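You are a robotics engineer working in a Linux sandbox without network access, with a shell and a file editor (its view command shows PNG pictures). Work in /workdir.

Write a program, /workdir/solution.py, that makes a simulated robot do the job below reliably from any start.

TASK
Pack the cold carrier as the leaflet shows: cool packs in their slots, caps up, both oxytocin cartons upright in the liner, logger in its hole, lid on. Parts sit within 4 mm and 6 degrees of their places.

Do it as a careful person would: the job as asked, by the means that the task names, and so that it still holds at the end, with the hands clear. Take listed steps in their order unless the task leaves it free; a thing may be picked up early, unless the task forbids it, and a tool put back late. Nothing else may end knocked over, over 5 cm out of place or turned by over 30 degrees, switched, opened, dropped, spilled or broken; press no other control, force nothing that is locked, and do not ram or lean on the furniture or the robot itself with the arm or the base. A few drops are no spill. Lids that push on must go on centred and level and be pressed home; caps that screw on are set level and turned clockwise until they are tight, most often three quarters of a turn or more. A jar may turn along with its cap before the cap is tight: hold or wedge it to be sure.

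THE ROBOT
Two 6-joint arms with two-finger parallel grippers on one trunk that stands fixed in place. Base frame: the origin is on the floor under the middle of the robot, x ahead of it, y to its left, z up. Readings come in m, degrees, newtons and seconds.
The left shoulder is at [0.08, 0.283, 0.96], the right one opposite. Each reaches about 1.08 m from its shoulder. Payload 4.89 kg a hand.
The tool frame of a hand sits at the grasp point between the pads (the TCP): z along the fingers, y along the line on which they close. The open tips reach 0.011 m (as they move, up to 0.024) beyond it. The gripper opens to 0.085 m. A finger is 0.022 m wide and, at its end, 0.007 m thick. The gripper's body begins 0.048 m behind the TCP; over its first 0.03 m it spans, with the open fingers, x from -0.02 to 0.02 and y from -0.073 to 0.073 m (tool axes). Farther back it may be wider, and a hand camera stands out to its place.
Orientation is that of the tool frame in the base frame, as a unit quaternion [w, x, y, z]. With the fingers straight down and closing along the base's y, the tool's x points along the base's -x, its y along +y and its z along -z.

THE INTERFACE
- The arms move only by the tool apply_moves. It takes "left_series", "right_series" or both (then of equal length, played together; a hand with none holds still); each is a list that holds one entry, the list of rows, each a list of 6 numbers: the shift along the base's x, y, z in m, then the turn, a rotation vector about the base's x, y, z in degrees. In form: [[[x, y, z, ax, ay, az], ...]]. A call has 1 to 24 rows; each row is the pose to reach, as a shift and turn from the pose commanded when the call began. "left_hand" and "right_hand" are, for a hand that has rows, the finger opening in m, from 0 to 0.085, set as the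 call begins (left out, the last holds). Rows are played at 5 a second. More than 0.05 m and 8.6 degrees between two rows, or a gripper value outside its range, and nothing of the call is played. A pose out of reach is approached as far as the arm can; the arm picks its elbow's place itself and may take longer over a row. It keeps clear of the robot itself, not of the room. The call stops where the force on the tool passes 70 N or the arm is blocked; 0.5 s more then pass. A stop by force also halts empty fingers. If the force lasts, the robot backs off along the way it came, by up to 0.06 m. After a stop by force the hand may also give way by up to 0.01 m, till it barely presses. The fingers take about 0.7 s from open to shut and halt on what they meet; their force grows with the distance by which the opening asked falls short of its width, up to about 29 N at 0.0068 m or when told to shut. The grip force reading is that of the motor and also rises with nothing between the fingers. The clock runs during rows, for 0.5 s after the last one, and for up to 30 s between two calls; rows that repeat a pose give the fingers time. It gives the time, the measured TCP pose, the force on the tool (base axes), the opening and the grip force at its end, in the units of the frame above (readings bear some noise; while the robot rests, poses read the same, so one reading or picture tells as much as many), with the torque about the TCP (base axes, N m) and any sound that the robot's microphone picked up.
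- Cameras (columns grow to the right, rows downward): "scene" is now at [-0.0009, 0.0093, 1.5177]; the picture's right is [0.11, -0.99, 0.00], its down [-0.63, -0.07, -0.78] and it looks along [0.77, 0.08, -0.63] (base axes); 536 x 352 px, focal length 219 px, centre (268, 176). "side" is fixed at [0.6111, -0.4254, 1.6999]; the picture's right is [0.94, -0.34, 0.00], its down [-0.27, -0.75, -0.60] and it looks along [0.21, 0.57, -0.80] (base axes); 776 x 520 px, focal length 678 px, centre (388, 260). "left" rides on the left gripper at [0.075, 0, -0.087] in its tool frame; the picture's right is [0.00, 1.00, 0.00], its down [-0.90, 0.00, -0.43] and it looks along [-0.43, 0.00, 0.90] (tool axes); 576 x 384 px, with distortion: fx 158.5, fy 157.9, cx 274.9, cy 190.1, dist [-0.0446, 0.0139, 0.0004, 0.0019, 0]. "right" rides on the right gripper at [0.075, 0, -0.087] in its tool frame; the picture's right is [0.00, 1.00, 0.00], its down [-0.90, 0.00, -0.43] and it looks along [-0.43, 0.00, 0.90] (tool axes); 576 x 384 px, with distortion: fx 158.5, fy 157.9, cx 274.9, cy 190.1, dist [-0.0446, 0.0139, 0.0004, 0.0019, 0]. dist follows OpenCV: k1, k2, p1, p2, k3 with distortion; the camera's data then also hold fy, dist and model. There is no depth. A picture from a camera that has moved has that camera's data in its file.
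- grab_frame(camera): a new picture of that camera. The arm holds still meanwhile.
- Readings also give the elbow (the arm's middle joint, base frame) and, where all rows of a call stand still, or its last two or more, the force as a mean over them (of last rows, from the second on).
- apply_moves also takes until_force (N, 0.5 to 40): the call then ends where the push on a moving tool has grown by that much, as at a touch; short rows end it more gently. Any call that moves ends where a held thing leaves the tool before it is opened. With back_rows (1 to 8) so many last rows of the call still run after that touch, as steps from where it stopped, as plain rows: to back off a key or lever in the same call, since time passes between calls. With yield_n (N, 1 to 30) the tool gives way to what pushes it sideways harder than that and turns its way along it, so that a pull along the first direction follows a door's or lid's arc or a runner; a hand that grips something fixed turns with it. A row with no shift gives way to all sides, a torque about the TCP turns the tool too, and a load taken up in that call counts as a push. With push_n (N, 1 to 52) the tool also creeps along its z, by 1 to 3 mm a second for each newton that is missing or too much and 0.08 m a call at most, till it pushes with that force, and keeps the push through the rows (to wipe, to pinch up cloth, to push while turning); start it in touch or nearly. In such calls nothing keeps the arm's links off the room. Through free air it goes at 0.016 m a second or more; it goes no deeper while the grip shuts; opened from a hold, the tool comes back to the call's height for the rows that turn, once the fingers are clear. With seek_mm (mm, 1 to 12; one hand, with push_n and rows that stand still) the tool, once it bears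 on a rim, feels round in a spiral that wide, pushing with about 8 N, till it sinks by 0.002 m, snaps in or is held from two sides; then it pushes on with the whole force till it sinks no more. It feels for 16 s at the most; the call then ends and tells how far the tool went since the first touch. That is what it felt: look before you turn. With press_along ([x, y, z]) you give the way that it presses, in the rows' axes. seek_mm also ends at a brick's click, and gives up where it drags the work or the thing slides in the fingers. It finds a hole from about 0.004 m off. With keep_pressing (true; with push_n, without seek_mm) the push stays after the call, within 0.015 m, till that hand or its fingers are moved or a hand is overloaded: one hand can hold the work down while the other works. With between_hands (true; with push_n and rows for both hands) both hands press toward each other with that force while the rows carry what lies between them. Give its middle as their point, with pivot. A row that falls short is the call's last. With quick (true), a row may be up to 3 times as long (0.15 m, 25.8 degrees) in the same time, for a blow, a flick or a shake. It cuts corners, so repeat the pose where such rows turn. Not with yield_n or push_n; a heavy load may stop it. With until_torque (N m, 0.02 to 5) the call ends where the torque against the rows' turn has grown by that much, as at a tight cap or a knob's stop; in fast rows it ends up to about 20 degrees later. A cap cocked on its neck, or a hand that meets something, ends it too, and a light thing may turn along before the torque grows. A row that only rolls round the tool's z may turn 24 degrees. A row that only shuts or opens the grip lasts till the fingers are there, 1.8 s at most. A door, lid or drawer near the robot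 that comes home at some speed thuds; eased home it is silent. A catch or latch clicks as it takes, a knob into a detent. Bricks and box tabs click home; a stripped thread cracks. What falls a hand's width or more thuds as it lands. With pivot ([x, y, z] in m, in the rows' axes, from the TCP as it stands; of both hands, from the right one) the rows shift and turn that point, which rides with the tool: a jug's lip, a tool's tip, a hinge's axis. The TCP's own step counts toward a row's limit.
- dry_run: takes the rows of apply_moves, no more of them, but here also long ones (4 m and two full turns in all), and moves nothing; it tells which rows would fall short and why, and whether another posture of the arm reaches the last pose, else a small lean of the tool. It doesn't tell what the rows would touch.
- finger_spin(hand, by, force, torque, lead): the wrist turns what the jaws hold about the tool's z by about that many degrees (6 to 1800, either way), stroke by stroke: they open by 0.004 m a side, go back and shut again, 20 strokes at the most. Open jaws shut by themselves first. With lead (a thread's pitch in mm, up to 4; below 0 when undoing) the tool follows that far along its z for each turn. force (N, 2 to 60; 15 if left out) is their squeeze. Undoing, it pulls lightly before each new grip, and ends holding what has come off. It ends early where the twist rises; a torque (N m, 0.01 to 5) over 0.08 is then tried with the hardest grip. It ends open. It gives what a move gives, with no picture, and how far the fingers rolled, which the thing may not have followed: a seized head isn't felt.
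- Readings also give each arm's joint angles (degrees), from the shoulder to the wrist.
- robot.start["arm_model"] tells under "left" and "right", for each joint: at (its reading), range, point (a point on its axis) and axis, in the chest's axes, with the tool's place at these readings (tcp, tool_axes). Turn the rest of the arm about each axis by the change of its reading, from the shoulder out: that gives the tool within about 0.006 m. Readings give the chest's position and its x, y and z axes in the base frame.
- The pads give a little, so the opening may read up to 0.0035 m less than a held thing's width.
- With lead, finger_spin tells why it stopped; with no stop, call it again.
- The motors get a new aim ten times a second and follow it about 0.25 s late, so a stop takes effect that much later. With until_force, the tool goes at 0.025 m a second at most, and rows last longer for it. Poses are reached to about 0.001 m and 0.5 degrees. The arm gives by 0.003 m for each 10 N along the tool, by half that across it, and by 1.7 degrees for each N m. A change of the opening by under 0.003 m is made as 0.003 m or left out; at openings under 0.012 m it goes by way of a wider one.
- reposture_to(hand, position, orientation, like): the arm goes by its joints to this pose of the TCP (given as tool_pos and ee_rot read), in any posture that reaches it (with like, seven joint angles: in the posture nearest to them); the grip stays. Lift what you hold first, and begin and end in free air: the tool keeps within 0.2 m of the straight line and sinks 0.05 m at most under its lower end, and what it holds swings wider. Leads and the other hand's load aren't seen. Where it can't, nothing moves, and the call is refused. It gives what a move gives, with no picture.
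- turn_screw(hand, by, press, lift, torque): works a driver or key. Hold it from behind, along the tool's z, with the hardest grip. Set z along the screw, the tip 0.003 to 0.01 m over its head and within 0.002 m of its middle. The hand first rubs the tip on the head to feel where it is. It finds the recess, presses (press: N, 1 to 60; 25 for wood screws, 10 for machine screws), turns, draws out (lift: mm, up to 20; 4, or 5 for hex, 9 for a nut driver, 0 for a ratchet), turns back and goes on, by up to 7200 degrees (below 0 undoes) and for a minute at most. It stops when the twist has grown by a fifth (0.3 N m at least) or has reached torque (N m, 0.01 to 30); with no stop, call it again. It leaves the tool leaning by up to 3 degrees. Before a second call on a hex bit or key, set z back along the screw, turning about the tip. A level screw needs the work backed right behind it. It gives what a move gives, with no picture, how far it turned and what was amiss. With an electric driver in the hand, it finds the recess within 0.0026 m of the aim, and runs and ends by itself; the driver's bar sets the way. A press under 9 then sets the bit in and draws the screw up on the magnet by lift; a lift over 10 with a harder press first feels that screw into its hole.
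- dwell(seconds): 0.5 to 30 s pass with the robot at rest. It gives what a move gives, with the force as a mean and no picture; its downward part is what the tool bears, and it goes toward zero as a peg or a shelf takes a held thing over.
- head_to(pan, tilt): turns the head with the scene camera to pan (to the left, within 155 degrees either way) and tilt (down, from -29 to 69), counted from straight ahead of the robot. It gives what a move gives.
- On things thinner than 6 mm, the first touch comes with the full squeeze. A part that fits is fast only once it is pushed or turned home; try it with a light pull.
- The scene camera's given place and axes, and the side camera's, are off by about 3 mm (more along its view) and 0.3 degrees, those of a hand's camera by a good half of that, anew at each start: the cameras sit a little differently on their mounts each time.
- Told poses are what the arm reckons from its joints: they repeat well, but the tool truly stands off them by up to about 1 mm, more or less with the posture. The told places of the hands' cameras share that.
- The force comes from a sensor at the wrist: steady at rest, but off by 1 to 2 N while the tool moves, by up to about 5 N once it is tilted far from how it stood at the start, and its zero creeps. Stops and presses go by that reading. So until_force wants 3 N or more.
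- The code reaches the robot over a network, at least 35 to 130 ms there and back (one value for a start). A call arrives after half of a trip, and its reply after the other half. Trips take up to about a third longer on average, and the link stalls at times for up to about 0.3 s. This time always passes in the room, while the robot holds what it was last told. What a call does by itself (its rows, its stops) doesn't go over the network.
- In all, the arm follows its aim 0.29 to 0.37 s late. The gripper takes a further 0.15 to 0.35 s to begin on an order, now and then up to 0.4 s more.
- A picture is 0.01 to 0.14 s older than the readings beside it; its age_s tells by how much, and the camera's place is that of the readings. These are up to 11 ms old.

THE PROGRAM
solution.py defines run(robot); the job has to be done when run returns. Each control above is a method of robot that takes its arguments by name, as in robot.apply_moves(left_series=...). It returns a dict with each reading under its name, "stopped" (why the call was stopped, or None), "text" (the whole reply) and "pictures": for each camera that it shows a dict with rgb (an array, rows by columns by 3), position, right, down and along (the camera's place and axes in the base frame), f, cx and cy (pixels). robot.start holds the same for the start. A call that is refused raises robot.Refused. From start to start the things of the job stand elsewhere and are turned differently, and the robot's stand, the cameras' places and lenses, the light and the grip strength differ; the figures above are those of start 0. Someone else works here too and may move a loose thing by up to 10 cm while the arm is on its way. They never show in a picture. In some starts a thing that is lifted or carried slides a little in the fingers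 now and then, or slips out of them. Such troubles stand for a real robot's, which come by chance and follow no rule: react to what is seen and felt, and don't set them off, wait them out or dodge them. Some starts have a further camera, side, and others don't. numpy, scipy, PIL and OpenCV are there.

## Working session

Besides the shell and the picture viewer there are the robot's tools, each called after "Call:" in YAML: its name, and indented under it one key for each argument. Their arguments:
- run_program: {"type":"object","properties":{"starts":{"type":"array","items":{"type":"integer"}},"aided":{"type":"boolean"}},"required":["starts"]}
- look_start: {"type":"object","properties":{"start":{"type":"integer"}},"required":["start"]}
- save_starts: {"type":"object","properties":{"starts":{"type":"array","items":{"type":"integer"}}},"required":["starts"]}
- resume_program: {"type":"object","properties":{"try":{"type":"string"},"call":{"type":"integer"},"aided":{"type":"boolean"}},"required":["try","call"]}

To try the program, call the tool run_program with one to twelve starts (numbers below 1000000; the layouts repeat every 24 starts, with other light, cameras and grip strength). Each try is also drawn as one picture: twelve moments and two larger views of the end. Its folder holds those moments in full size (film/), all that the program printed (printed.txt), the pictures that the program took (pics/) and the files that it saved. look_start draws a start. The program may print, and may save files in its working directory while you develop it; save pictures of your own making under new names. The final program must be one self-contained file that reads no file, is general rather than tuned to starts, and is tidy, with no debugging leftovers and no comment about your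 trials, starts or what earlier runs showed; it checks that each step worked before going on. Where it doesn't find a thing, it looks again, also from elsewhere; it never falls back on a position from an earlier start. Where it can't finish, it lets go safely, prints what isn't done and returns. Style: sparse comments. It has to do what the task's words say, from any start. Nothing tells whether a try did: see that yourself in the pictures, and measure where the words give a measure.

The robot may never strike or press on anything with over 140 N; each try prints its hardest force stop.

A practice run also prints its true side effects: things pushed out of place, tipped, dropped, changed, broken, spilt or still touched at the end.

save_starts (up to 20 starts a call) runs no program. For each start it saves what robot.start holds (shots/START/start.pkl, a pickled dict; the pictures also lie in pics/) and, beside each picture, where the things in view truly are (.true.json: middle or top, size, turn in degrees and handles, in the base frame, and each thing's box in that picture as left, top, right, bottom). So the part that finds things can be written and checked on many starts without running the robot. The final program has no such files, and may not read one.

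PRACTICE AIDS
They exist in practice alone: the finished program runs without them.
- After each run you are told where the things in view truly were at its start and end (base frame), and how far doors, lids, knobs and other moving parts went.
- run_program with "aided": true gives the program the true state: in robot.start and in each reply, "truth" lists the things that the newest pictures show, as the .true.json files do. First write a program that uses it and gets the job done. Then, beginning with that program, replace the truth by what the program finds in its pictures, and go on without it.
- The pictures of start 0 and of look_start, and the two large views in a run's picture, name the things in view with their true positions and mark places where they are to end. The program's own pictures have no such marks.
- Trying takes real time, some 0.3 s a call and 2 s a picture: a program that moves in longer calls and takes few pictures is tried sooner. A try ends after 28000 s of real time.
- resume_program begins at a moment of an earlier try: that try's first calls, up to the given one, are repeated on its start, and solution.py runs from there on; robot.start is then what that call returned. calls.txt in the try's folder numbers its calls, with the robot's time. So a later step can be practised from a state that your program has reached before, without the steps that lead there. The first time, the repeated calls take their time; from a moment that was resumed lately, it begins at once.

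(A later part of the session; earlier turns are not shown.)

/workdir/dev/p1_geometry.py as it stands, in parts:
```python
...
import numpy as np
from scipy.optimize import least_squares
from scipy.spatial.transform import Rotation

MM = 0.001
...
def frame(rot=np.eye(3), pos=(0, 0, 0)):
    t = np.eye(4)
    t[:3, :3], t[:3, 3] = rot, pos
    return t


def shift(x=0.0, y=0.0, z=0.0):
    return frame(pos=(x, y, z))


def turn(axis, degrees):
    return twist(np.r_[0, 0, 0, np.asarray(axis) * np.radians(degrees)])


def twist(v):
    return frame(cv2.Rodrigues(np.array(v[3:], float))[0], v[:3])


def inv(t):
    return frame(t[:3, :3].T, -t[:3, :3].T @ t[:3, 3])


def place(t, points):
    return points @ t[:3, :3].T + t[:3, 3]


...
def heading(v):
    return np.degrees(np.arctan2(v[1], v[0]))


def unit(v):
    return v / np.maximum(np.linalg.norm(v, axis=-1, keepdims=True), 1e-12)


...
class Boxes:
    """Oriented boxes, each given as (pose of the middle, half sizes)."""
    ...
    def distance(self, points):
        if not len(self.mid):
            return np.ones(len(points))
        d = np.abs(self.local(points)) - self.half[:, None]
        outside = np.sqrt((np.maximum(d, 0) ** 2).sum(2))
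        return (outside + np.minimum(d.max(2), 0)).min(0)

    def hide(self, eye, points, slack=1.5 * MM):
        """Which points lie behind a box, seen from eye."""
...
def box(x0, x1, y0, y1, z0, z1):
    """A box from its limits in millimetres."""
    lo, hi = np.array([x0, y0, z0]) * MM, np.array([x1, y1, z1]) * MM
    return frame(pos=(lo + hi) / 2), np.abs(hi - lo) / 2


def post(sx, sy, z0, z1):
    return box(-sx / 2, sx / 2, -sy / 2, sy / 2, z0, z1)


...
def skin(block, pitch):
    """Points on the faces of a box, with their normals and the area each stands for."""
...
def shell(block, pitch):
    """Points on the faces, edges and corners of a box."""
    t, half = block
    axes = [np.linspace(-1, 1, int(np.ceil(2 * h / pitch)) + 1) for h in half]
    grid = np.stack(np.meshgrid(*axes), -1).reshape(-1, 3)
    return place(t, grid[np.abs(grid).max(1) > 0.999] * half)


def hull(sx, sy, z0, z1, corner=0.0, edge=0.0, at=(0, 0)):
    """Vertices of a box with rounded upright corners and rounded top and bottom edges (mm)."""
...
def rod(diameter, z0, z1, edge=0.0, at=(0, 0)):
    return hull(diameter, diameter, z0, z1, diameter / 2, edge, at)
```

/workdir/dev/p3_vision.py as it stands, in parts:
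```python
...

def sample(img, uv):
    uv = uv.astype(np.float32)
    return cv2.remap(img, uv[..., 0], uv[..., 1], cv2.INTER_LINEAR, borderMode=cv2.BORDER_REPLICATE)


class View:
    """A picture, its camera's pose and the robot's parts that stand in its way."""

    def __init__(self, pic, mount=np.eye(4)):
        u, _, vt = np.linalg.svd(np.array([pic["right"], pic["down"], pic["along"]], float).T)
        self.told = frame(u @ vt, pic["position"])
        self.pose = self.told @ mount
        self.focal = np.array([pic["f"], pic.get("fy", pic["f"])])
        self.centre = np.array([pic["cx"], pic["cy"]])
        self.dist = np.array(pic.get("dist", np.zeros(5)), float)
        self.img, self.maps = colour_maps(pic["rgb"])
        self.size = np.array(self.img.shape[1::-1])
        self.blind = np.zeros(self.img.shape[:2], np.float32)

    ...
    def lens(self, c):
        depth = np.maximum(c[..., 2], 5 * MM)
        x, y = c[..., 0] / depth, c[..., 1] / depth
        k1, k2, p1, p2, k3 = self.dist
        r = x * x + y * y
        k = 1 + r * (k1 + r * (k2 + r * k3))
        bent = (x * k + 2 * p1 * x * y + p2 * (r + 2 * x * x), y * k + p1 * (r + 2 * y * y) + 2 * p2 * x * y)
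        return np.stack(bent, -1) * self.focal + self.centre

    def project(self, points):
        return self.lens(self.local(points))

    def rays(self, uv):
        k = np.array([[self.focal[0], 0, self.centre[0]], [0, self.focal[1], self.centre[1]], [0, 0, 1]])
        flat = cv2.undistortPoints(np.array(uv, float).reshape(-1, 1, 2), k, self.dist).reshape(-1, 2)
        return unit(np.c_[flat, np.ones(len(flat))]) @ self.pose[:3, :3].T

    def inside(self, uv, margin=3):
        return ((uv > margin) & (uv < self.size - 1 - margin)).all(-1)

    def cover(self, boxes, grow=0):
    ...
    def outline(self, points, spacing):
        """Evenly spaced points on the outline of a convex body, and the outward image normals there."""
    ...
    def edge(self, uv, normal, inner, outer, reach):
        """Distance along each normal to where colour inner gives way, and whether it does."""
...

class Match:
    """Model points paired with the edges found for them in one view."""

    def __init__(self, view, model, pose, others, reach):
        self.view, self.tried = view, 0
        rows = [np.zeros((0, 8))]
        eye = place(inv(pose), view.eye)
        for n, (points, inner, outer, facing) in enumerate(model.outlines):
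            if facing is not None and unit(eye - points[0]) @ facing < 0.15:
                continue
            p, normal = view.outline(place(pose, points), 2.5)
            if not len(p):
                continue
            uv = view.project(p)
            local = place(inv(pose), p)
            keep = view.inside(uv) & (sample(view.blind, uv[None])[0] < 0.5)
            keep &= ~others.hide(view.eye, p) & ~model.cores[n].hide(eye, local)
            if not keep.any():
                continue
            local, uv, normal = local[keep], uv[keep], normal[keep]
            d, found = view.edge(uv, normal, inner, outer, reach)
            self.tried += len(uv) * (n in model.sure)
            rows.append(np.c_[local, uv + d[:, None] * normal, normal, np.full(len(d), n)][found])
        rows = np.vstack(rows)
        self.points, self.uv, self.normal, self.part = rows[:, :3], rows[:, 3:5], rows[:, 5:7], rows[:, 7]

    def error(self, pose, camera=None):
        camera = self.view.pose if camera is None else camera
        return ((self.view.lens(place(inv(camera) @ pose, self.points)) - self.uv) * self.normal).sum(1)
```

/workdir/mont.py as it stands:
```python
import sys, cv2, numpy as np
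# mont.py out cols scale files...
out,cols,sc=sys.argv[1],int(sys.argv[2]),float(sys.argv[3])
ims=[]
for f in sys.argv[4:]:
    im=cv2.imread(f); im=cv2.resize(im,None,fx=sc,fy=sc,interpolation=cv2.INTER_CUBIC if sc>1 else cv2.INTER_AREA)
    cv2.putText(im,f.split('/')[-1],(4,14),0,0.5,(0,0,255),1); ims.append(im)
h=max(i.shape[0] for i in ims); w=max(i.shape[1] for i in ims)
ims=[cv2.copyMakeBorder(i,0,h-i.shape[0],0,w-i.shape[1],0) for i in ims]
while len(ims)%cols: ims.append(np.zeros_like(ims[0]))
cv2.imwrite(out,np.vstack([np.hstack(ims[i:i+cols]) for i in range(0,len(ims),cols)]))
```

View /workdir/view/m.png

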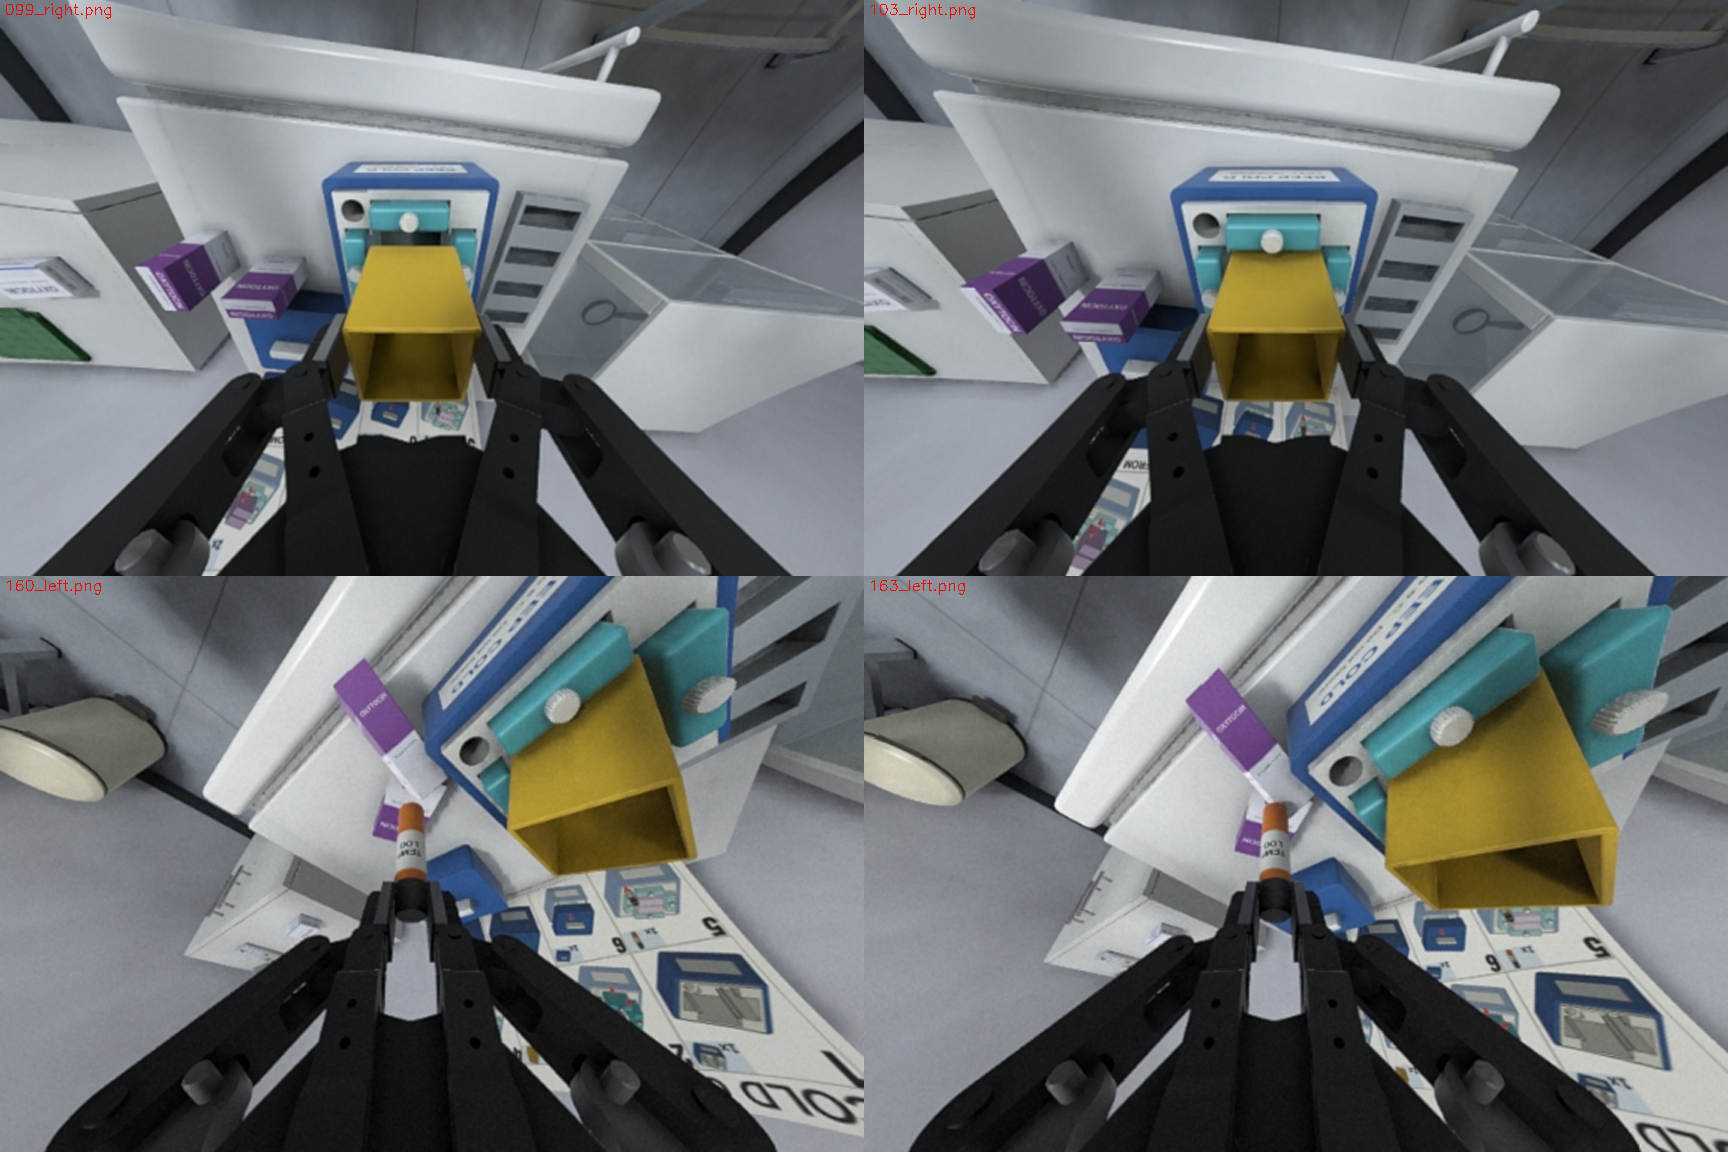

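```bash
cd /workdir && cat dev/dims.py | head -70; cat > t.py <<'E'
import pickle, numpy as np
from scipy.spatial.transform import Rotation as R
np.set_printoptions(precision=3,suppress=True,linewidth=200)
s=pickle.load(open('shots/0/start.pkl','rb'))
print(s.keys()); print(s['arm_model']['left']); print({k:v for k,v in s['pictures']['left'].items() if k!='rgb'})
L=pickle.load(open('runs/007_start0/log.pkl','rb'))
for p in L[:30]:
    h=p['cam']; pos,Rt=p['poses'][h]
    Rc=np.array([p['right'],p['down'],p['along']]).T
    u,_,vt=np.linalg.svd(Rc); Rc=u@vt
    print(h,Rt.T@(np.array(p['position'])-pos)*1e3,R.from_matrix(Rt.T@Rc).as_euler('xyz',degrees=True))
E
python t.py; python mont.py view/m.png 3 1 shots/{0,5,9,14,17,22}/pics/000_scene.png
```

```text
import sys, pickle
exec(open('/workdir/dev/p1_geometry.py').read()); exec(open('/workdir/dev/p3_vision.py').read())
from vt import tile
np.set_printoptions(precision=3,suppress=True,linewidth=160)
class M: pass
def carrier(q):
    m=M(); a,zb,c,e,hx,hd,W=q
    m.outlines=[(hull(a,a,zb,94),'white','blue',None),(hull(W,W,0,zb,c,e),'blue',None,None),(rod(hd,94,94,at=(hx,-hx)),'dark','white',Z)]
    m.cores=[Boxes([post(144,144,0,zb-1)]),Boxes([post(a,a,zb,94)]),Boxes([])]; m.sure=(0,1); return m
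def pack(q):
    m=M(); w,t,h,r,cd,H=q
    m.outlines=[(hull(w,t,0,h,r,r),'teal',None,None),(rod(cd,h,H,0.5),'white','teal',None)]
    m.cores=[Boxes([post(18,18,h,H+1),post(90,40,0,22)]),Boxes([])]; m.sure=(0,); return m
def liner(q):
    m=M(); m.outlines=[(hull(q[0],q[0],0,q[1],q[2]),'yellow',None,None)]; m.cores=[Boxes([])]; m.sure=(0,); return m
def carton(q):
    m=M(); w,t,h,zb,yb=q
    m.outlines=[(hull(w,t,zb,h),'purple',None,None),(hull(w,t/2+yb,h,h,at=(0,-(t/2-yb)/2)),'white','purple',Z)]; m.cores=[Boxes([])]*2; m.sure=(0,); return m
def lid(q):
    m=M(); W,h,c,e,hl,hw,H,r=q
    m.outlines=[(hull(W,W,0,h,c,e),'blue',None,None),(hull(hl,hw,h-2,H,r,r),'white','blue',None)]; m.cores=[Boxes([post(72,20,h,H+1)]),Boxes([post(140,140,0,h+3)])]; m.sure=(0,); return m
def logger(q):
    m=M(); d,zc,H,dc,e=q
    m.outlines=[(rod(d,0,zc),'orange','white',None),(rod(dc,zc,H,e),'dark',None,None)]; m.cores=[Boxes([post(28,28,0,20),post(18,18,zc,H)]),Boxes([])]; m.sure=(0,); return m
P=lambda x,y,z,a: shift(x,y,z)@turn(Z,a)
OBJ={'carrier':(carrier,[130,86,8,2,49,20,148],[P(.738,.085,.85,-84)]),
 'pack':(pack,[64,20,98,3,14,106],[P(x,.2433,.854,-90) for x in(.703,.755,.807,.859)]),
 'liner':(liner,[66,86,1.],[P(.723,-.078,.85,-67)]),
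 'carton':(carton,[57,28,100,48,0],[P(.797,-.17,.85,2),P(.815,-.085,.85,-87)]),
 'lid':(lid,[148,48,8,2,68,16,72,3],[P(.932,-.071,.85,-92)]),
 'logger':(logger,[18,64,84,18,2],[P(.919,.125,.854,-118)])}
SZ={'carrier':(148,148,94),'pack':(64,20,100),'liner':(66,66,86),'carton':(57,28,100),'lid':(148,148,48),'logger':(18,18,84)}
L=pickle.load(open('/workdir/runs/005_start0/log.pkl','rb'))+pickle.load(open('/workdir/runs/004_start0/log.pkl','rb'))
L=[p for p in L if p['cam'] in('left','right') and p['tag'] not in('grip','fingers')]
V=[View(p) for p in L]
for v in V:
    m=np.zeros(v.blind.shape,np.uint8); cv2.fillPoly(m,[np.array([[0,384],[0,370],[115,250],[170,245],[205,205],[228,210],[228,280],[322,280],[322,205],[345,205],[385,245],[440,250],[576,375],[576,384]])],1); v.blind=m.astype(np.float32)
mount={'left':np.zeros(7),'right':np.zeros(7)}
dims={k:np.array(o[1],float) for k,o in OBJ.items()}; poses={(k,i):t for k,o in OBJ.items() for i,t in enumerate(o[2])}
f0=V[0].focal.copy()
free=sys.argv[1]=='1'
fixed={'carrier':[6],'pack':[],'liner':[],'carton':[],'lid':[0],'logger':[]}
for it,reach in enumerate((6,4,3,2,2,2)):
    for v,p in zip(V,L): v.pose=v.told@twist(mount[p['cam']][:6]); v.focal=f0*(1+mount[p['cam']][6])
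    ms=[]
    for key,t in poses.items():
        others=Boxes([b for k2,t2 in poses.items() if k2!=key for b in moved(t2,[post(*SZ[k2[0]][:2],0,SZ[k2[0]][2])],0.002)])
        mod=OBJ[key[0]][0](dims[key[0]])
        for v,p in zip(V,L):
            if np.linalg.norm(v.eye-t[:3,3]-[0,0,0.08])>0.24 or angle(unit(t[:3,3]-v.eye),v.pose[:3,2])>50: continue
            m=Match(v,mod,t,others,reach)
            if len(m.points)<20: continue
            # derivative of each point by the dims: nearest hull vertices
            J=np.zeros((len(m.points),3,len(dims[key[0]])))
            for j in range(J.shape[2]):
                q=dims[key[0]].copy(); q[j]+=0.01; m2=OBJ[key[0]][0](q)
                for n,o in enumerate(mod.outlines):
                    s=m.part==n
                    if not s.any(): continue
                    pts=o[0]; c=v.local(place(t,pts)); ring=cv2.convexHull((c[:,:2]/c[:,2:]).astype(np.float32),returnPoints=False)[:,0]
                    a,b=ring,np.roll(ring,-1); ab=pts[b]-pts[a]; u=np.clip(((m.points[s][:,None]-pts[a])*ab).sum(2)/np.maximum((ab*ab).sum(1),1e-14),0,1)
                    e=np.linalg.norm(pts[a]+u[...,None]*ab-m.points[s][:,None],axis=2).argmin(1); u=u[np.arange(len(e)),e][:,None]
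                    D=(m2.outlines[n][0]-pts)/0.01; J[s,:,j]=D[a[e]]*(1-u)+D[b[e]]*u
            ms.append((key,p['cam'],m,J))
    keys=list(poses); ks=list(dims); off=np.cumsum([14+4*len(keys)]+[len(dims[k]) for k in ks])
    def unpack(x):
        mo={'left':mount['left']+x[:7]*1e-3,'right':mount['right']+x[7:14]*1e-3}
        po={k:poses[k]@twist(np.r_[x[14+4*i:17+4*i],0,0,x[17+4*i]]*1e-3) for i,k in enumerate(keys)}
        return mo,po,{k:x[off[i]:off[i+1]] for i,k in enumerate(ks)}
    def res(x):
dict_keys(['stopped', 'text', 't', 'left_tool_pos', 'left_ee_rot', 'left_wrist_force', 'left_wrist_torque', 'left_grip_width', 'left_grasp_force', 'left_joint angles', 'left_elbow', 'right_tool_pos', 'right_ee_rot', 'right_wrist_force', 'right_wrist_torque', 'right_grip_width', 'right_grasp_force', 'right_joint angles', 'right_elbow', 'chest position', 'chest axes', 'head pan, tilt', 'pictures', 'arm_model'])
{'at': [-8.18, 6.45, 0.0, 81.97, 88.4, 89.97, -8.18], 'range': [[-170.0, 170.0], [-95.0, 112.0], [0.0, 0.0], [2.0, 164.0], [-66.0, 273.0], [-170.0, 170.0], [-175.0, 175.0]], 'point': [[0.06, 0.42, 0.0], [0.0796, 0.2834, 0.0], [0.0796, 0.2834, 0.0], [0.1083, 0.4199, 0.4223], [0.4961, 0.4756, 0.4331], [0.5142, 0.3499, 0.4331], [0.6131, 0.364, 0.3331]], 'axis': [[0.0, 0.0, -1.0], [-0.1422, 0.9898, 0.0], [0.0, 0.0, 0.0], [-0.1422, 0.9898, 0.0], [0.1422, -0.9898, 0.0], [0.9898, 0.1422, -0.0004], [0.0004, 0.0006, 1.0]], 'slides': [False, False, False, False, False, False, False], 'tcp': [0.6131, 0.364, 0.191], 'tool_axes': [[-1.0, 0.0002, 0.0004], [0.0002, 1.0, -0.0006], [-0.0004, -0.0006, -1.0]]}
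{'position': array([0.538, 0.365, 1.238]), 'right': array([ 0.,  1., -0.]), 'down': array([ 0.903, -0.   ,  0.43 ]), 'along': array([ 0.43 , -0.   , -0.903]), 'f': 158.5, 'cx': 274.9, 'cy': 190.1, 'fy': 157.9, 'dist': array([-0.045,  0.014,  0.   ,  0.002,  0.   ]), 'model': 'radial', 'age_s': 0.048}
left [ 75.162   0.482 -86.993] [-25.443   0.054  89.966]
left [ 75.46    0.514 -86.793] [-25.457   0.063  89.971]
left [ 75.371   0.403 -87.093] [-25.441   0.068  89.976]
left [ 75.39    0.733 -87.035] [-25.503  -0.017  89.962]
left [ 75.527   0.842 -86.864] [-25.494  -0.031  89.964]
left [ 75.249   0.711 -86.791] [-25.496  -0.043  89.973]
left [ 74.961   0.842 -86.6  ] [-25.504  -0.019  90.04 ]
left [ 75.48    0.699 -86.8  ] [-25.507  -0.011  90.047]
left [ 75.271   0.776 -86.7  ] [-25.484  -0.022  90.034]
left [ 75.688  -0.188 -87.221] [-25.472   0.048  89.993]
left [ 75.934  -0.255 -87.494] [-25.474   0.046  89.994]
left [ 76.087  -0.046 -87.225] [-25.47    0.041  89.998]
right [ 74.859  -0.511 -86.7  ] [-25.495   0.024  90.038]
right [ 74.562  -0.371 -86.938] [-25.401  -0.016  90.037]
right [ 75.046  -0.33  -86.743] [-25.478  -0.027  90.057]
right [ 75.043  -0.576 -86.776] [-25.449  -0.088  89.941]
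right [ 74.978  -0.332 -86.826] [-25.396   0.028  90.053]
right [ 74.987  -0.493 -86.72 ] [-25.438  -0.007  90.003]
right [ 75.021  -0.394 -86.554] [-25.457  -0.02   89.975]
right [ 75.124  -0.868 -86.63 ] [-25.441  -0.002  90.008]
right [ 75.052  -0.686 -86.916] [-25.477   0.049  90.013]
left [ 75.535   0.255 -87.538] [-25.376   0.002  90.039]
left [ 76.034   0.495 -87.038] [-25.489  -0.039  89.996]
left [ 76.036   0.511 -87.369] [-25.497  -0.062  89.983]
right [ 75.327  -0.951 -86.525] [-25.527   0.068  89.95 ]
right [ 75.436  -0.499 -86.904] [-25.552  -0.001  90.067]
right [ 74.836  -0.604 -86.735] [-25.464   0.002  89.96 ]
right [ 74.823  -0.55  -87.157] [-25.378  -0.012  90.1  ]
```

View /workdir/view/m.png

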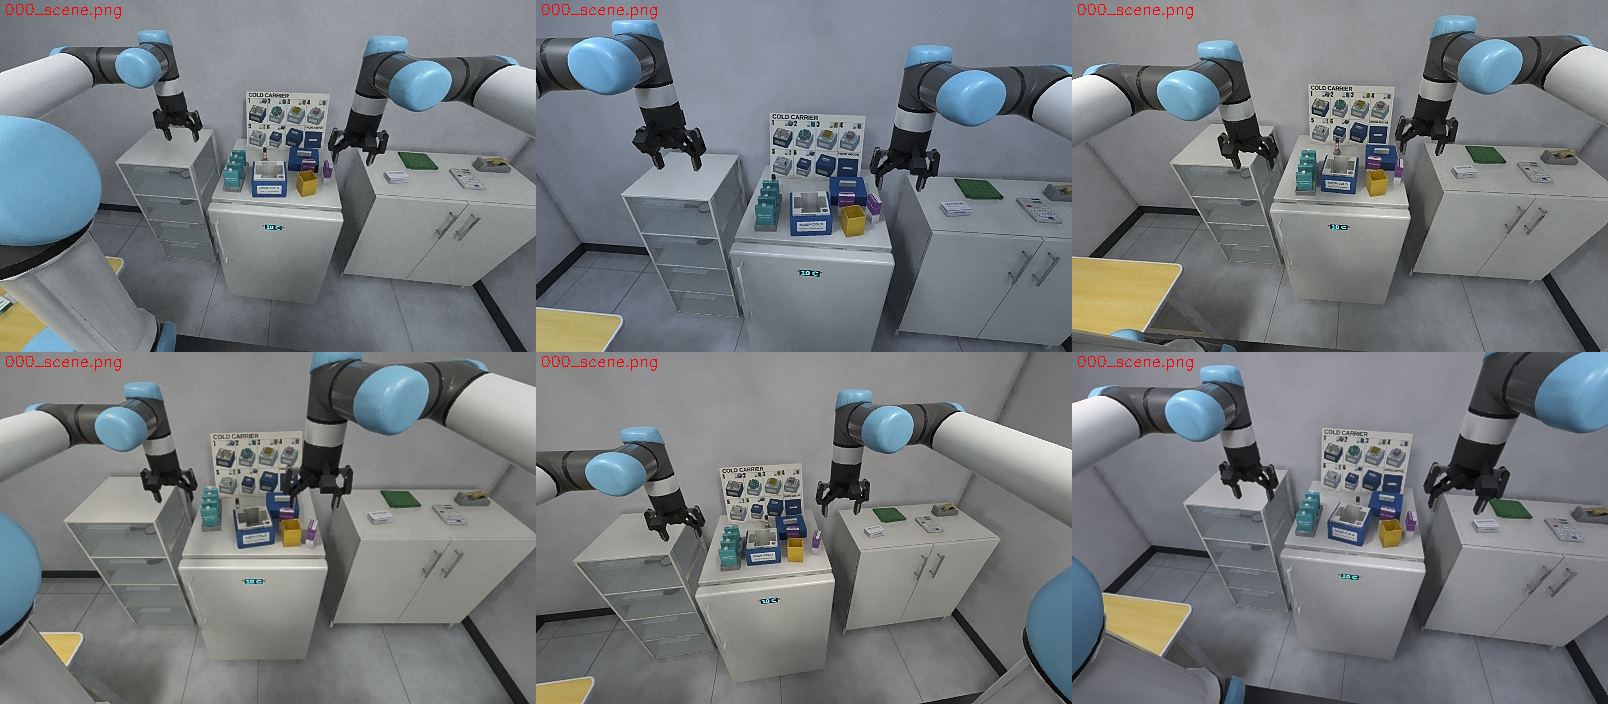

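```bash
cd /workdir && cat dev/vt.py && cat > t.py <<'E'
import sys,pickle; sys.path.insert(0,'dev')
exec(open('dev/p1_geometry.py').read()); exec(open('dev/p3_vision.py').read())
L=pickle.load(open('runs/005_start0/log.pkl','rb'))+pickle.load(open('runs/004_start0/log.pkl','rb'))
L=[p for p in L if p['cam'] in('left','right') and p['tag'] not in('grip','fingers')]
V=[View(p) for p in L]
C=shift(.73733,.08517,.85)@turn(Z,-83.92); G=shift(.91849,.126,.854)
out=[]
# front of the carrier, flat
best=sorted(range(len(V)),key=lambda i:-(unit(V[i].eye-place(C,np.array([0,-.074,.04])))@(-C[:3,1]))/np.linalg.norm(V[i].eye-C[:3,3])*V[i].inside(V[i].project(place(C,np.array([[0,-.074,.04]]))))[0])[:2]
for i in best:
    x,z=np.meshgrid(np.arange(-80,80,.25),np.arange(100,-5,-.25)); P=place(C,np.stack([x,-74+0*x,z],-1)*MM)
    im=np.clip(sample(V[i].img,V[i].project(P))*220,0,255).astype(np.uint8)[...,::-1].copy()
    for zz in range(0,100,10): cv2.putText(im,str(zz),(0,int((100-zz)*4)+4),0,.4,(0,0,255)); cv2.line(im,(20,int((100-zz)*4)),(60,int((100-zz)*4)),(0,0,255))
    for xx in range(-70,80,10): cv2.line(im,(int((xx+80)*4),390),(int((xx+80)*4),420),(0,0,255))
    out.append(im)
top=np.hstack(out); out=[]
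best=sorted(range(len(V)),key=lambda i:np.linalg.norm(V[i].eye-G[:3,3]-[0,0,.05]))[:10]
for i in best:
    side=unit(np.cross(Z,V[i].eye-G[:3,3])); fr=np.cross(side,Z)
    x,z=np.meshgrid(np.arange(-16,16,.25),np.arange(100,-5,-.25)); P=G[:3,3]+(x[...,None]*side+z[...,None]*Z+8.8*fr)*MM
    im=np.clip(sample(V[i].img,V[i].project(P))*220,0,255).astype(np.uint8)[...,::-1].copy()
    for zz in range(0,100,10): cv2.line(im,(0,int((100-zz)*4)),(15,int((100-zz)*4)),(0,0,255))
    cv2.putText(im,'%d'%heading(fr),(20,15),0,.5,(0,0,255)); out.append(im)
cv2.imwrite('view/m.png',np.vstack([top,np.hstack(out)]))
E
python t.py
```

```text
import numpy as np, cv2, pickle
from scipy.spatial.transform import Rotation as Rot
def rz(a): return Rot.from_euler('z',a,degrees=True).as_matrix()
def proj(p,X):
    d=np.asarray(X)-p['position']; z=d@p['along']; x=d@p['right']/z; y=d@p['down']/z
    if 'dist' in p:
        k1,k2,p1,p2,k3=p['dist']; r=x*x+y*y; k=1+k1*r+k2*r*r
        x,y=x*k+2*p1*x*y+p2*(r+2*x*x), y*k+p1*(r+2*y*y)+2*p2*x*y
    return np.stack([x*p['f']+p['cx'],y*p.get('fy',p['f'])+p['cy']],-1)
def ortho(p,o,ex,ey,hx,hy,res=2e-4,grid=0.01):
    xs=np.arange(-hx,hx+res/2,res); ys=np.arange(hy,-hy-res/2,-res)
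    X=np.array(o)+xs[None,:,None]*np.array(ex)+ys[:,None,None]*np.array(ey)
    uv=proj(p,X).astype(np.float32)
    im=cv2.remap(p['rgb'][...,::-1].copy(),uv[...,0],uv[...,1],cv2.INTER_CUBIC)
    if grid:
        for g in np.arange(-int(hx/grid+1e-6),int(hx/grid+1e-6)+1)*grid:
            for h in np.arange(-int(hy/grid+1e-6),int(hy/grid+1e-6)+1)*grid:
                cv2.drawMarker(im,(int(round((g+hx)/res)),int(round((hy-h)/res))),(0,0,255),cv2.MARKER_CROSS,9 if abs(g)<1e-6 or abs(h)<1e-6 else 4,1)
    return im
def tile(ims,cols):
    ims=list(ims)
    h=max(i.shape[0] for i in ims); w=max(i.shape[1] for i in ims)
    ims=[cv2.copyMakeBorder(i,0,h-i.shape[0],0,w-i.shape[1],0) for i in ims]
    while len(ims)%cols: ims.append(np.zeros_like(ims[0]))
    return np.vstack([np.hstack(ims[i:i+cols]) for i in range(0,len(ims),cols)])
```

View /workdir/view/m.png

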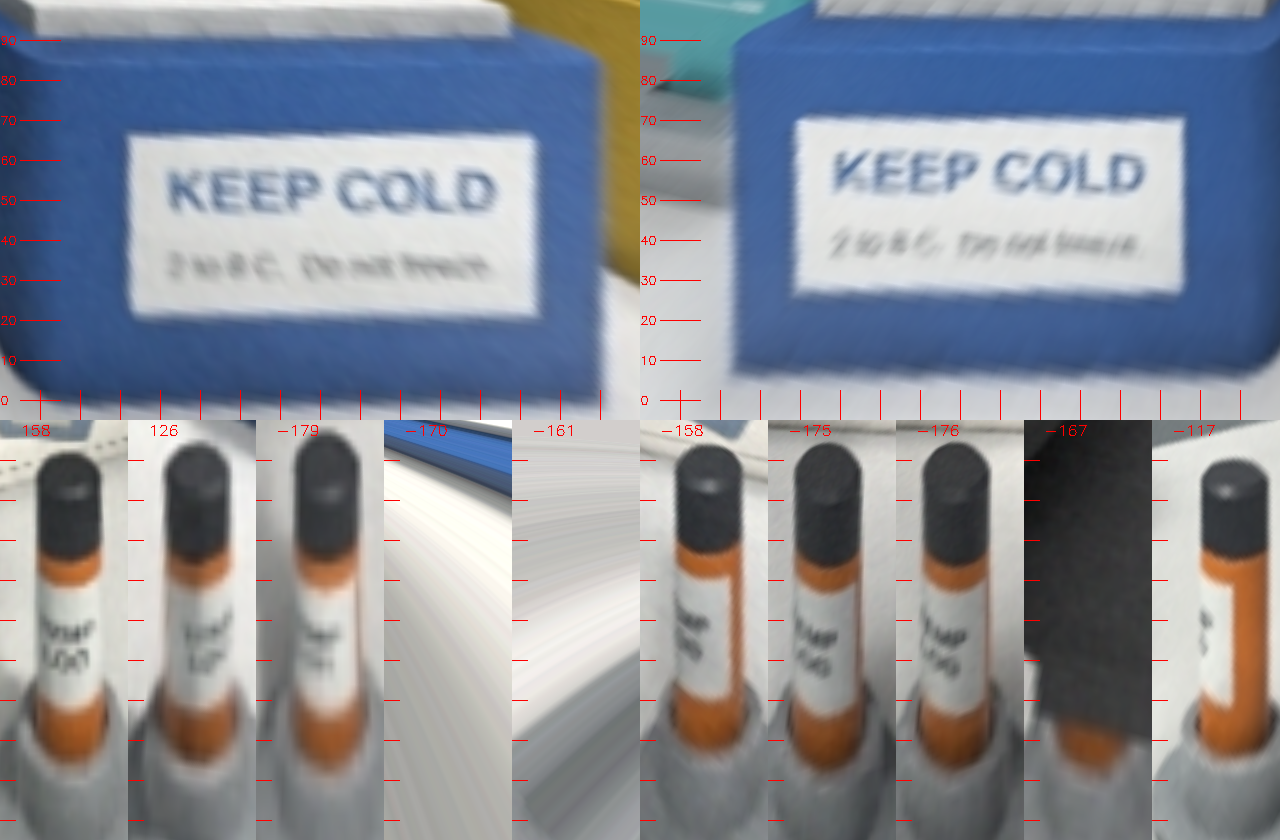

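```bash
cd /workdir && python - <<'E'
import pickle; d=pickle.load(open('dims.pkl','rb')); print(d[0] if isinstance(d,tuple) else d)
E
cat > dev/p2_models.py <<'E'
# ---------------------------------------------------------------- the things

class Model:
    """One kind of thing, about the middle of its foot; sizes are in millimetres.

    faces: (box, colour, weight); a later box is painted over an earlier one.
    outlines: (convex points, colour inside, colour outside, way it faces, boxes that hide it, sure).
    key: (colour, height, radius) within which that colour shows from any side.
    holds: (turns of the jaws, width, half breadth and height range of the gripped faces).
    """

    def __init__(self, name, solids, faces, outlines, key, symmetry, holds=(), stand=None):
        self.name, self.solids, self.symmetry, self.holds, self.stand = name, solids, symmetry, holds, stand
        self.outlines = [(*o[:4], Boxes(o[4]), o[5]) for o in outlines]
        self.colour, self.key_height, self.key_radius = key[0], key[1] * MM, key[2] * MM
        self.shell = np.vstack([shell(b, 10 * MM) for b in solids])
        self.size = np.ptp(self.shell, axis=0)
        self.middle = np.array([0, 0, self.size[2] / 2])
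        rows, colours = [], []
        for n, (block, colour, weight) in enumerate(faces):
            points, normals, areas = skin(block, max(np.sort(block[1])[1] * 0.6, 9 * MM))
            over = Boxes([f[0] for f in faces[n + 1:]]).distance(points) < 0.3 * MM
            within = Boxes([f[0] for f in faces[:n]]).distance(points + 0.2 * MM * normals) < 0
            keep = ~over & ~within & (areas > 4 * MM ** 2)
            rows.append(np.c_[points, normals, areas * weight][keep])
            colours += [colour] * keep.sum()
        rows = np.vstack(rows)
        self.points, self.normals, self.areas, self.colours = rows[:, :3], rows[:, 3:6], rows[:, 6], np.array(colours)


HOLE = (48.56, -48.56)
CARRIER = Model(
    "carrier", [post(148, 148, 0, 86), post(128, 128, 86, 94)],
    faces=[(post(144, 144, 0, 86), "blue", 1), (post(128, 128, 86, 94), "white", 1),
           (post(116, 116, 94, 94.1), "white", 0), (box(-48, 48, -72.1, -72, 25, 65), "white", 1),
           (box(43, 54, -54, -43, 94.1, 94.2), "dark", 4)],
    outlines=[(hull(128, 128, 86, 94), "white", "blue", None, [post(144, 144, 0, 85)], True),
              (hull(147, 147, 0, 86, 7.6, 2), "blue", None, None, [post(128, 128, 86, 94)], True),
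              (rod(19.7, 94, 94, at=HOLE), "dark", "white", Z, [], False)],
    key=("blue", 45, 70), symmetry=360)
PACK = Model(
    "cool pack", [post(64, 20, 0, 98), post(13.6, 9, 98, 106), post(9, 13.6, 98, 106)],
    faces=[(post(62, 19, 0, 97), "teal", 1), (post(11, 11, 97, 106), "white", 3)],
    outlines=[(hull(64, 20, 0, 98, 3.8, 3.8), "teal", None, None, [post(18, 18, 98, 107)], True),
              (rod(13.6, 98, 106, 0.5), "white", "teal", None, [post(60, 17, 0, 97)], False)],
    key=("teal", 60, 3), symmetry=180, stand=(post(80, 52, -4, 20), 4),
    holds=[((90, 270), 64, 8, 3, 96), ((0, 180), 20, 29, 3, 96)])
LINER = Model(
    "liner", [post(66, 66, 0, 86)],
    faces=[(post(66, 66, 0, 86), "yellow", 1)],
    outlines=[(hull(66, 66, 0, 86, 2), "yellow", None, None, [], True)],
    key=("yellow", 50, 3), symmetry=90, holds=[((0, 90, 180, 270), 66, 32, 0, 86)])
CARTON = Model(
    "carton", [post(57, 28, 0, 100)],
    faces=[(post(57, 28, 0, 45.5), "white", 0.4), (post(57, 28, 45.5, 100), "purple", 1),
           (box(-28, 28, -14, 0, 100, 100.1), "white", 1)],
    outlines=[(hull(57, 28, 45.5, 100), "purple", None, None, [box(-32, 32, -17, 0, 97, 103)], True),
              (hull(57, 14, 100, 100, at=(0, -7)), "white", "purple", Z, [], False),
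              (hull(57, 28, 0, 45.5), "white", None, None, [post(59, 30, 43, 100)], False)],
    key=("purple", 73, 8), symmetry=360, holds=[((90, 270), 57, 14, 0, 100), ((0, 180), 28, 28, 0, 100)])
LOGGER = Model(
    "logger", [post(17.6, 17.6, 0, 84)],
    faces=[(post(13, 13, 0, 26), "orange", 2), (post(13, 13, 59, 64.5), "orange", 2),
           (post(13, 13, 64.5, 84), "dark", 1)],
    outlines=[(rod(17.6, 0, 64.5), "orange", None, None, [post(21, 21, 62, 84), post(21, 21, 27, 59)], True),
              (rod(17.6, 64.5, 84, 2), "dark", None, None, [], True)],
    key=("orange", 45, 20), symmetry=0, stand=(post(40, 40, -4, 14), 4),
    holds=[(range(0, 360, 30), 17.6, 5, 0, 82)])
LID = Model(
    "lid", [post(148, 148, 0, 47), post(70, 16, 47, 72)],
    faces=[(post(144, 144, 0, 47), "blue", 1), (post(66, 14, 47, 72), "white", 3)],
    outlines=[(hull(148, 148, 0, 47, 8.8, 2), "blue", None, None, [post(72, 20, 47, 73)], True),
              (hull(70, 16, 45, 72, 5, 5), "white", "blue", None, [post(140, 140, 0, 50)], False)],
    key=("blue", 35, 25), symmetry=180, holds=[((90, 270), 70, 6, 48, 70), ((0, 180), 16, 30, 48, 70)])


def seat(x, y, z, yaw=0):
    return shift(x * MM, y * MM, z * MM) @ turn(Z, yaw)


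# In the leaflet's order: the kind, its seats in the carrier, and the height of the seats' mouths.
STEPS = [(PACK, [seat(0, 47, 14), seat(47, 0, 14, 90), seat(-47, 0, 14, 90), seat(0, -47, 14)], 94 * MM),
         (LINER, [seat(0, 0, 14)], 94 * MM),
         (CARTON, [seat(0, 15, 16.5), seat(0, -15, 16.5)], 100 * MM),
         (LOGGER, [seat(*HOLE, 14)], 94 * MM),
         (LID, [seat(0, 0, 86)], 94 * MM)]


E
python - <<'E'
import re
s=open('/workdir/dev/p3_vision.py').read()
s=s[:s.index('class Match:')]
s=s.replace("        r = x * x + y * y\n","        r = np.minimum(x * x + y * y, 7)\n")
s=s.replace('''    def rays(self, uv):
        k = np.array([[self.focal[0], 0, self.centre[0]], [0, self.focal[1], self.centre[1]], [0, 0, 1]])
        flat = cv2.undistortPoints(np.array(uv, float).reshape(-1, 1, 2), k, self.dist).reshape(-1, 2)
        return unit(np.c_[flat, np.ones(len(flat))]) @ self.pose[:3, :3].T

    def inside(self, uv, margin=3):
        return ((uv > margin) & (uv < self.size - 1 - margin)).all(-1)
''','''    def shows(self, uv):
        return ((uv > 3) & (uv < self.size - 4)).all(-1) & (sample(self.blind, uv) < 0.5)
''')
s=s.replace('''def sample(img, uv):
    uv = uv.astype(np.float32)
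    return cv2.remap(img, uv[..., 0], uv[..., 1], cv2.INTER_LINEAR, borderMode=cv2.BORDER_REPLICATE)
''','''def sample(img, uv):
    at = np.clip(uv, -9, 9999).astype(np.float32).reshape(len(uv), -1, 2)
    values = cv2.remap(img, at, None, cv2.INTER_LINEAR, borderMode=cv2.BORDER_REPLICATE)
    return values.reshape(uv.shape[:-1] + img.shape[2:])
''')
s=s.replace('''    def __init__(self, pic, mount=np.eye(4)):
        u, _, vt = np.linalg.svd(np.array([pic["right"], pic["down"], pic["along"]], float).T)
        self.told = frame(u @ vt, pic["position"])
        self.pose = self.told @ mount
''','''    def __init__(self, pic):
        self.told = self.pose = camera_pose(pic)
''')
s=s.replace('''class View:''','''def camera_pose(pic):
    u, _, vt = np.linalg.svd(np.array([pic["right"], pic["down"], pic["along"]], float).T)
    return frame(u @ vt, pic["position"])


class View:''')
s+='''class Match:
    """Points of a model's outlines, paired with the edges found for them in one view."""

    def __init__(self, view, model, pose, others, reach):
        self.view, self.tried = view, 0
        rows = [np.zeros((0, 8))]
        eye = place(inv(pose), view.eye)
        for points, inner, outer, facing, core, sure in model.outlines:
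            if facing is not None and unit(eye - points[0]) @ facing < 0.15:
                continue
            p, normal = view.outline(place(pose, points), 2.5)
            if not len(p):
                continue
            uv, local = view.project(p), place(inv(pose), p)
            keep = view.shows(uv) & ~others.hide(view.eye, p) & ~core.hide(eye, local)
            if keep.any():
                local, uv, normal = local[keep], uv[keep], normal[keep]
                d, found = view.edge(uv, normal, inner, outer, reach)
                self.tried += len(uv) * sure
                rows.append(np.c_[local, uv + d[:, None] * normal, normal, np.full(len(d), sure)][found])
        rows = np.vstack(rows)
        self.points, self.uv, self.normal, self.sure = rows[:, :3], rows[:, 3:5], rows[:, 5:7], rows[:, 7] > 0

    def error(self, pose, camera=None):
        camera = self.view.pose if camera is None else camera
        return ((self.view.lens(place(inv(camera) @ pose, self.points)) - self.uv) * self.normal).sum(1)


def spread(x, y, z, ax, ay, az):
    """How far a pose may be off: shifts in millimetres, turns in degrees."""
    return np.r_[np.array([x, y, z]) * MM, np.radians([ax, ay, az])]


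STANDING = spread(20, 20, 0.7, 0.1, 0.1, 20)
FREE = spread(15, 15, 15, 15, 15, 20)


def settle(errors, x, scale):
    """Robust least squares on pixel errors; x counts in spreads, its last entry is the edges' bias."""
    for _ in range(3):
        r = errors(x)
        slope = np.array([errors(x + 1e-3 * e) - r for e in np.eye(len(x))]) * 1e3
        slope[-1] = 0.15
        r = r + 0.15 * x[-1]
        weighted = slope * 2 / (1 + (r / scale) ** 2)
        x = x - np.linalg.solve(weighted @ slope.T + np.eye(len(x)), weighted @ r + x)
    return x


def agreement(model, poses, views, others=None):
    """For each pose, the share of its visible faces that show their colours, and their area in pixels."""
    poses = np.array(poses)
    rot = poses[:, :3, :3].transpose(0, 2, 1)
    points, normals = model.points @ rot + poses[:, None, :3, 3], model.normals @ rot
    right, seen = np.zeros((2, len(poses)))
    for view in views:
        back, uv = view.eye - points, view.project(points)
        area = model.areas * np.maximum((back * normals).sum(2), 0) / (back ** 2).sum(2) ** 1.5
        area *= view.focal.prod() * view.shows(uv)
        if others:
            area *= ~others.hide(view.eye, points.reshape(-1, 3)).reshape(area.shape)
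        for colour in set(model.colours):
            own = model.colours == colour
            right += (area[:, own] * sample(view.maps[colour], uv[:, own])).sum(1)
        seen += area.sum(1)
    return right / np.maximum(seen, 1), seen


class Fit:
    """The pose near a guess at which a model's outlines meet the pictures' edges, and how well they do."""

    def __init__(self, model, guess, views, others, sigma, anchor=None, reaches=(5, 3, 2)):
        anchor = guess @ shift(*model.middle) if anchor is None else anchor
        rest = inv(anchor) @ guess

        def pose(x):
            return anchor @ twist(x[:6] * sigma) @ rest

        def errors(x):
            return np.concatenate([m.error(pose(x)) for m in matches])

        areas = [agreement(model, [guess], [v], others)[1][0] for v in views]
        views = [views[i] for i in np.argsort(areas)[::-1][:4]]
        x = np.zeros(7)
        for reach in reaches:
            matches = [Match(v, model, pose(x), others, reach) for v in views]
            x = settle(errors, x, reach / 3)
        self.pose = pose(x)
        (self.fill,), (self.area,) = agreement(model, [self.pose], views, others)
        self.edges = (np.abs(errors(x)) < 1)[np.concatenate([m.sure for m in matches])].sum()
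        self.support = self.edges / max(sum(m.tried for m in matches), 1)
        self.score = self.fill * self.support
        self.good = self.fill > 0.6 and self.support > 0.45 and self.edges >= 12


def likely_places(model, centres, views, radius):
    """Those of the centres round which most views show the model's colour."""
    hits, looks = np.zeros((2, len(centres)))
    for view in views:
        gap = cv2.distanceTransform((view.maps[model.colour] < 0.4).astype(np.uint8), cv2.DIST_L2, 3)
        for part in np.array_split(np.arange(len(centres)), len(centres) // 30000 + 1):
            uv = view.project(centres[part])
            pixel = np.linalg.norm(centres[part] - view.eye, axis=1) / view.focal[0]
            weight = view.shows(uv) / pixel ** 2
            hits[part] += weight * (sample(gap, uv) < radius / pixel + 1.5)
            looks[part] += weight
    share = hits / (looks + 0.05 * looks.max() + 1)
    best = np.argsort(-share)[:900]
    return centres[best[share[best] > 0.25]]


def peaks(model, poses, views, others, count):
    """The best agreeing of these poses, no two of them alike."""
    if not len(poses):
        return []
    poses = np.array(poses)
    for limit, hiding in ((400, None), (400, others)):
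        parts = [agreement(model, p, views, hiding) for p in np.array_split(poses, len(poses) // 2000 + 1)]
        fill, area = np.hstack(parts)
        order = np.argsort(-fill * area / (area + 0.05 * area.max() + 5))
        poses = poses[order[:limit]]
    marks = np.array([place(p, np.array([model.middle, 2 * model.middle])) for p in poses])
    chosen = []
    for i in range(len(poses)):
        if all(np.abs(marks[i] - marks[j]).max() > 0.55 * model.size.min() for j in chosen):
            chosen.append(i)
    return list(poses[chosen[:count]])


'''
open('/workdir/dev/p3_vision.py','w').write(s)
g=open('/workdir/dev/p1_geometry.py').read()
g=g.replace("from scipy.optimize import least_squares\n","")
open('/workdir/dev/p1_geometry.py','w').write(g)
E
```

```text
{'left': array([ 8.55328467e-04,  1.07412804e-03, -4.87210986e-04, -4.33992167e-04,
        2.14573687e-03,  1.91820278e-03,  1.29219551e-07]), 'right': array([ 4.88056574e-04, -5.64806539e-04, -4.20780783e-03,  1.27796419e-03,
        2.91391669e-03, -3.37894322e-03, -1.45292643e-07])}
```

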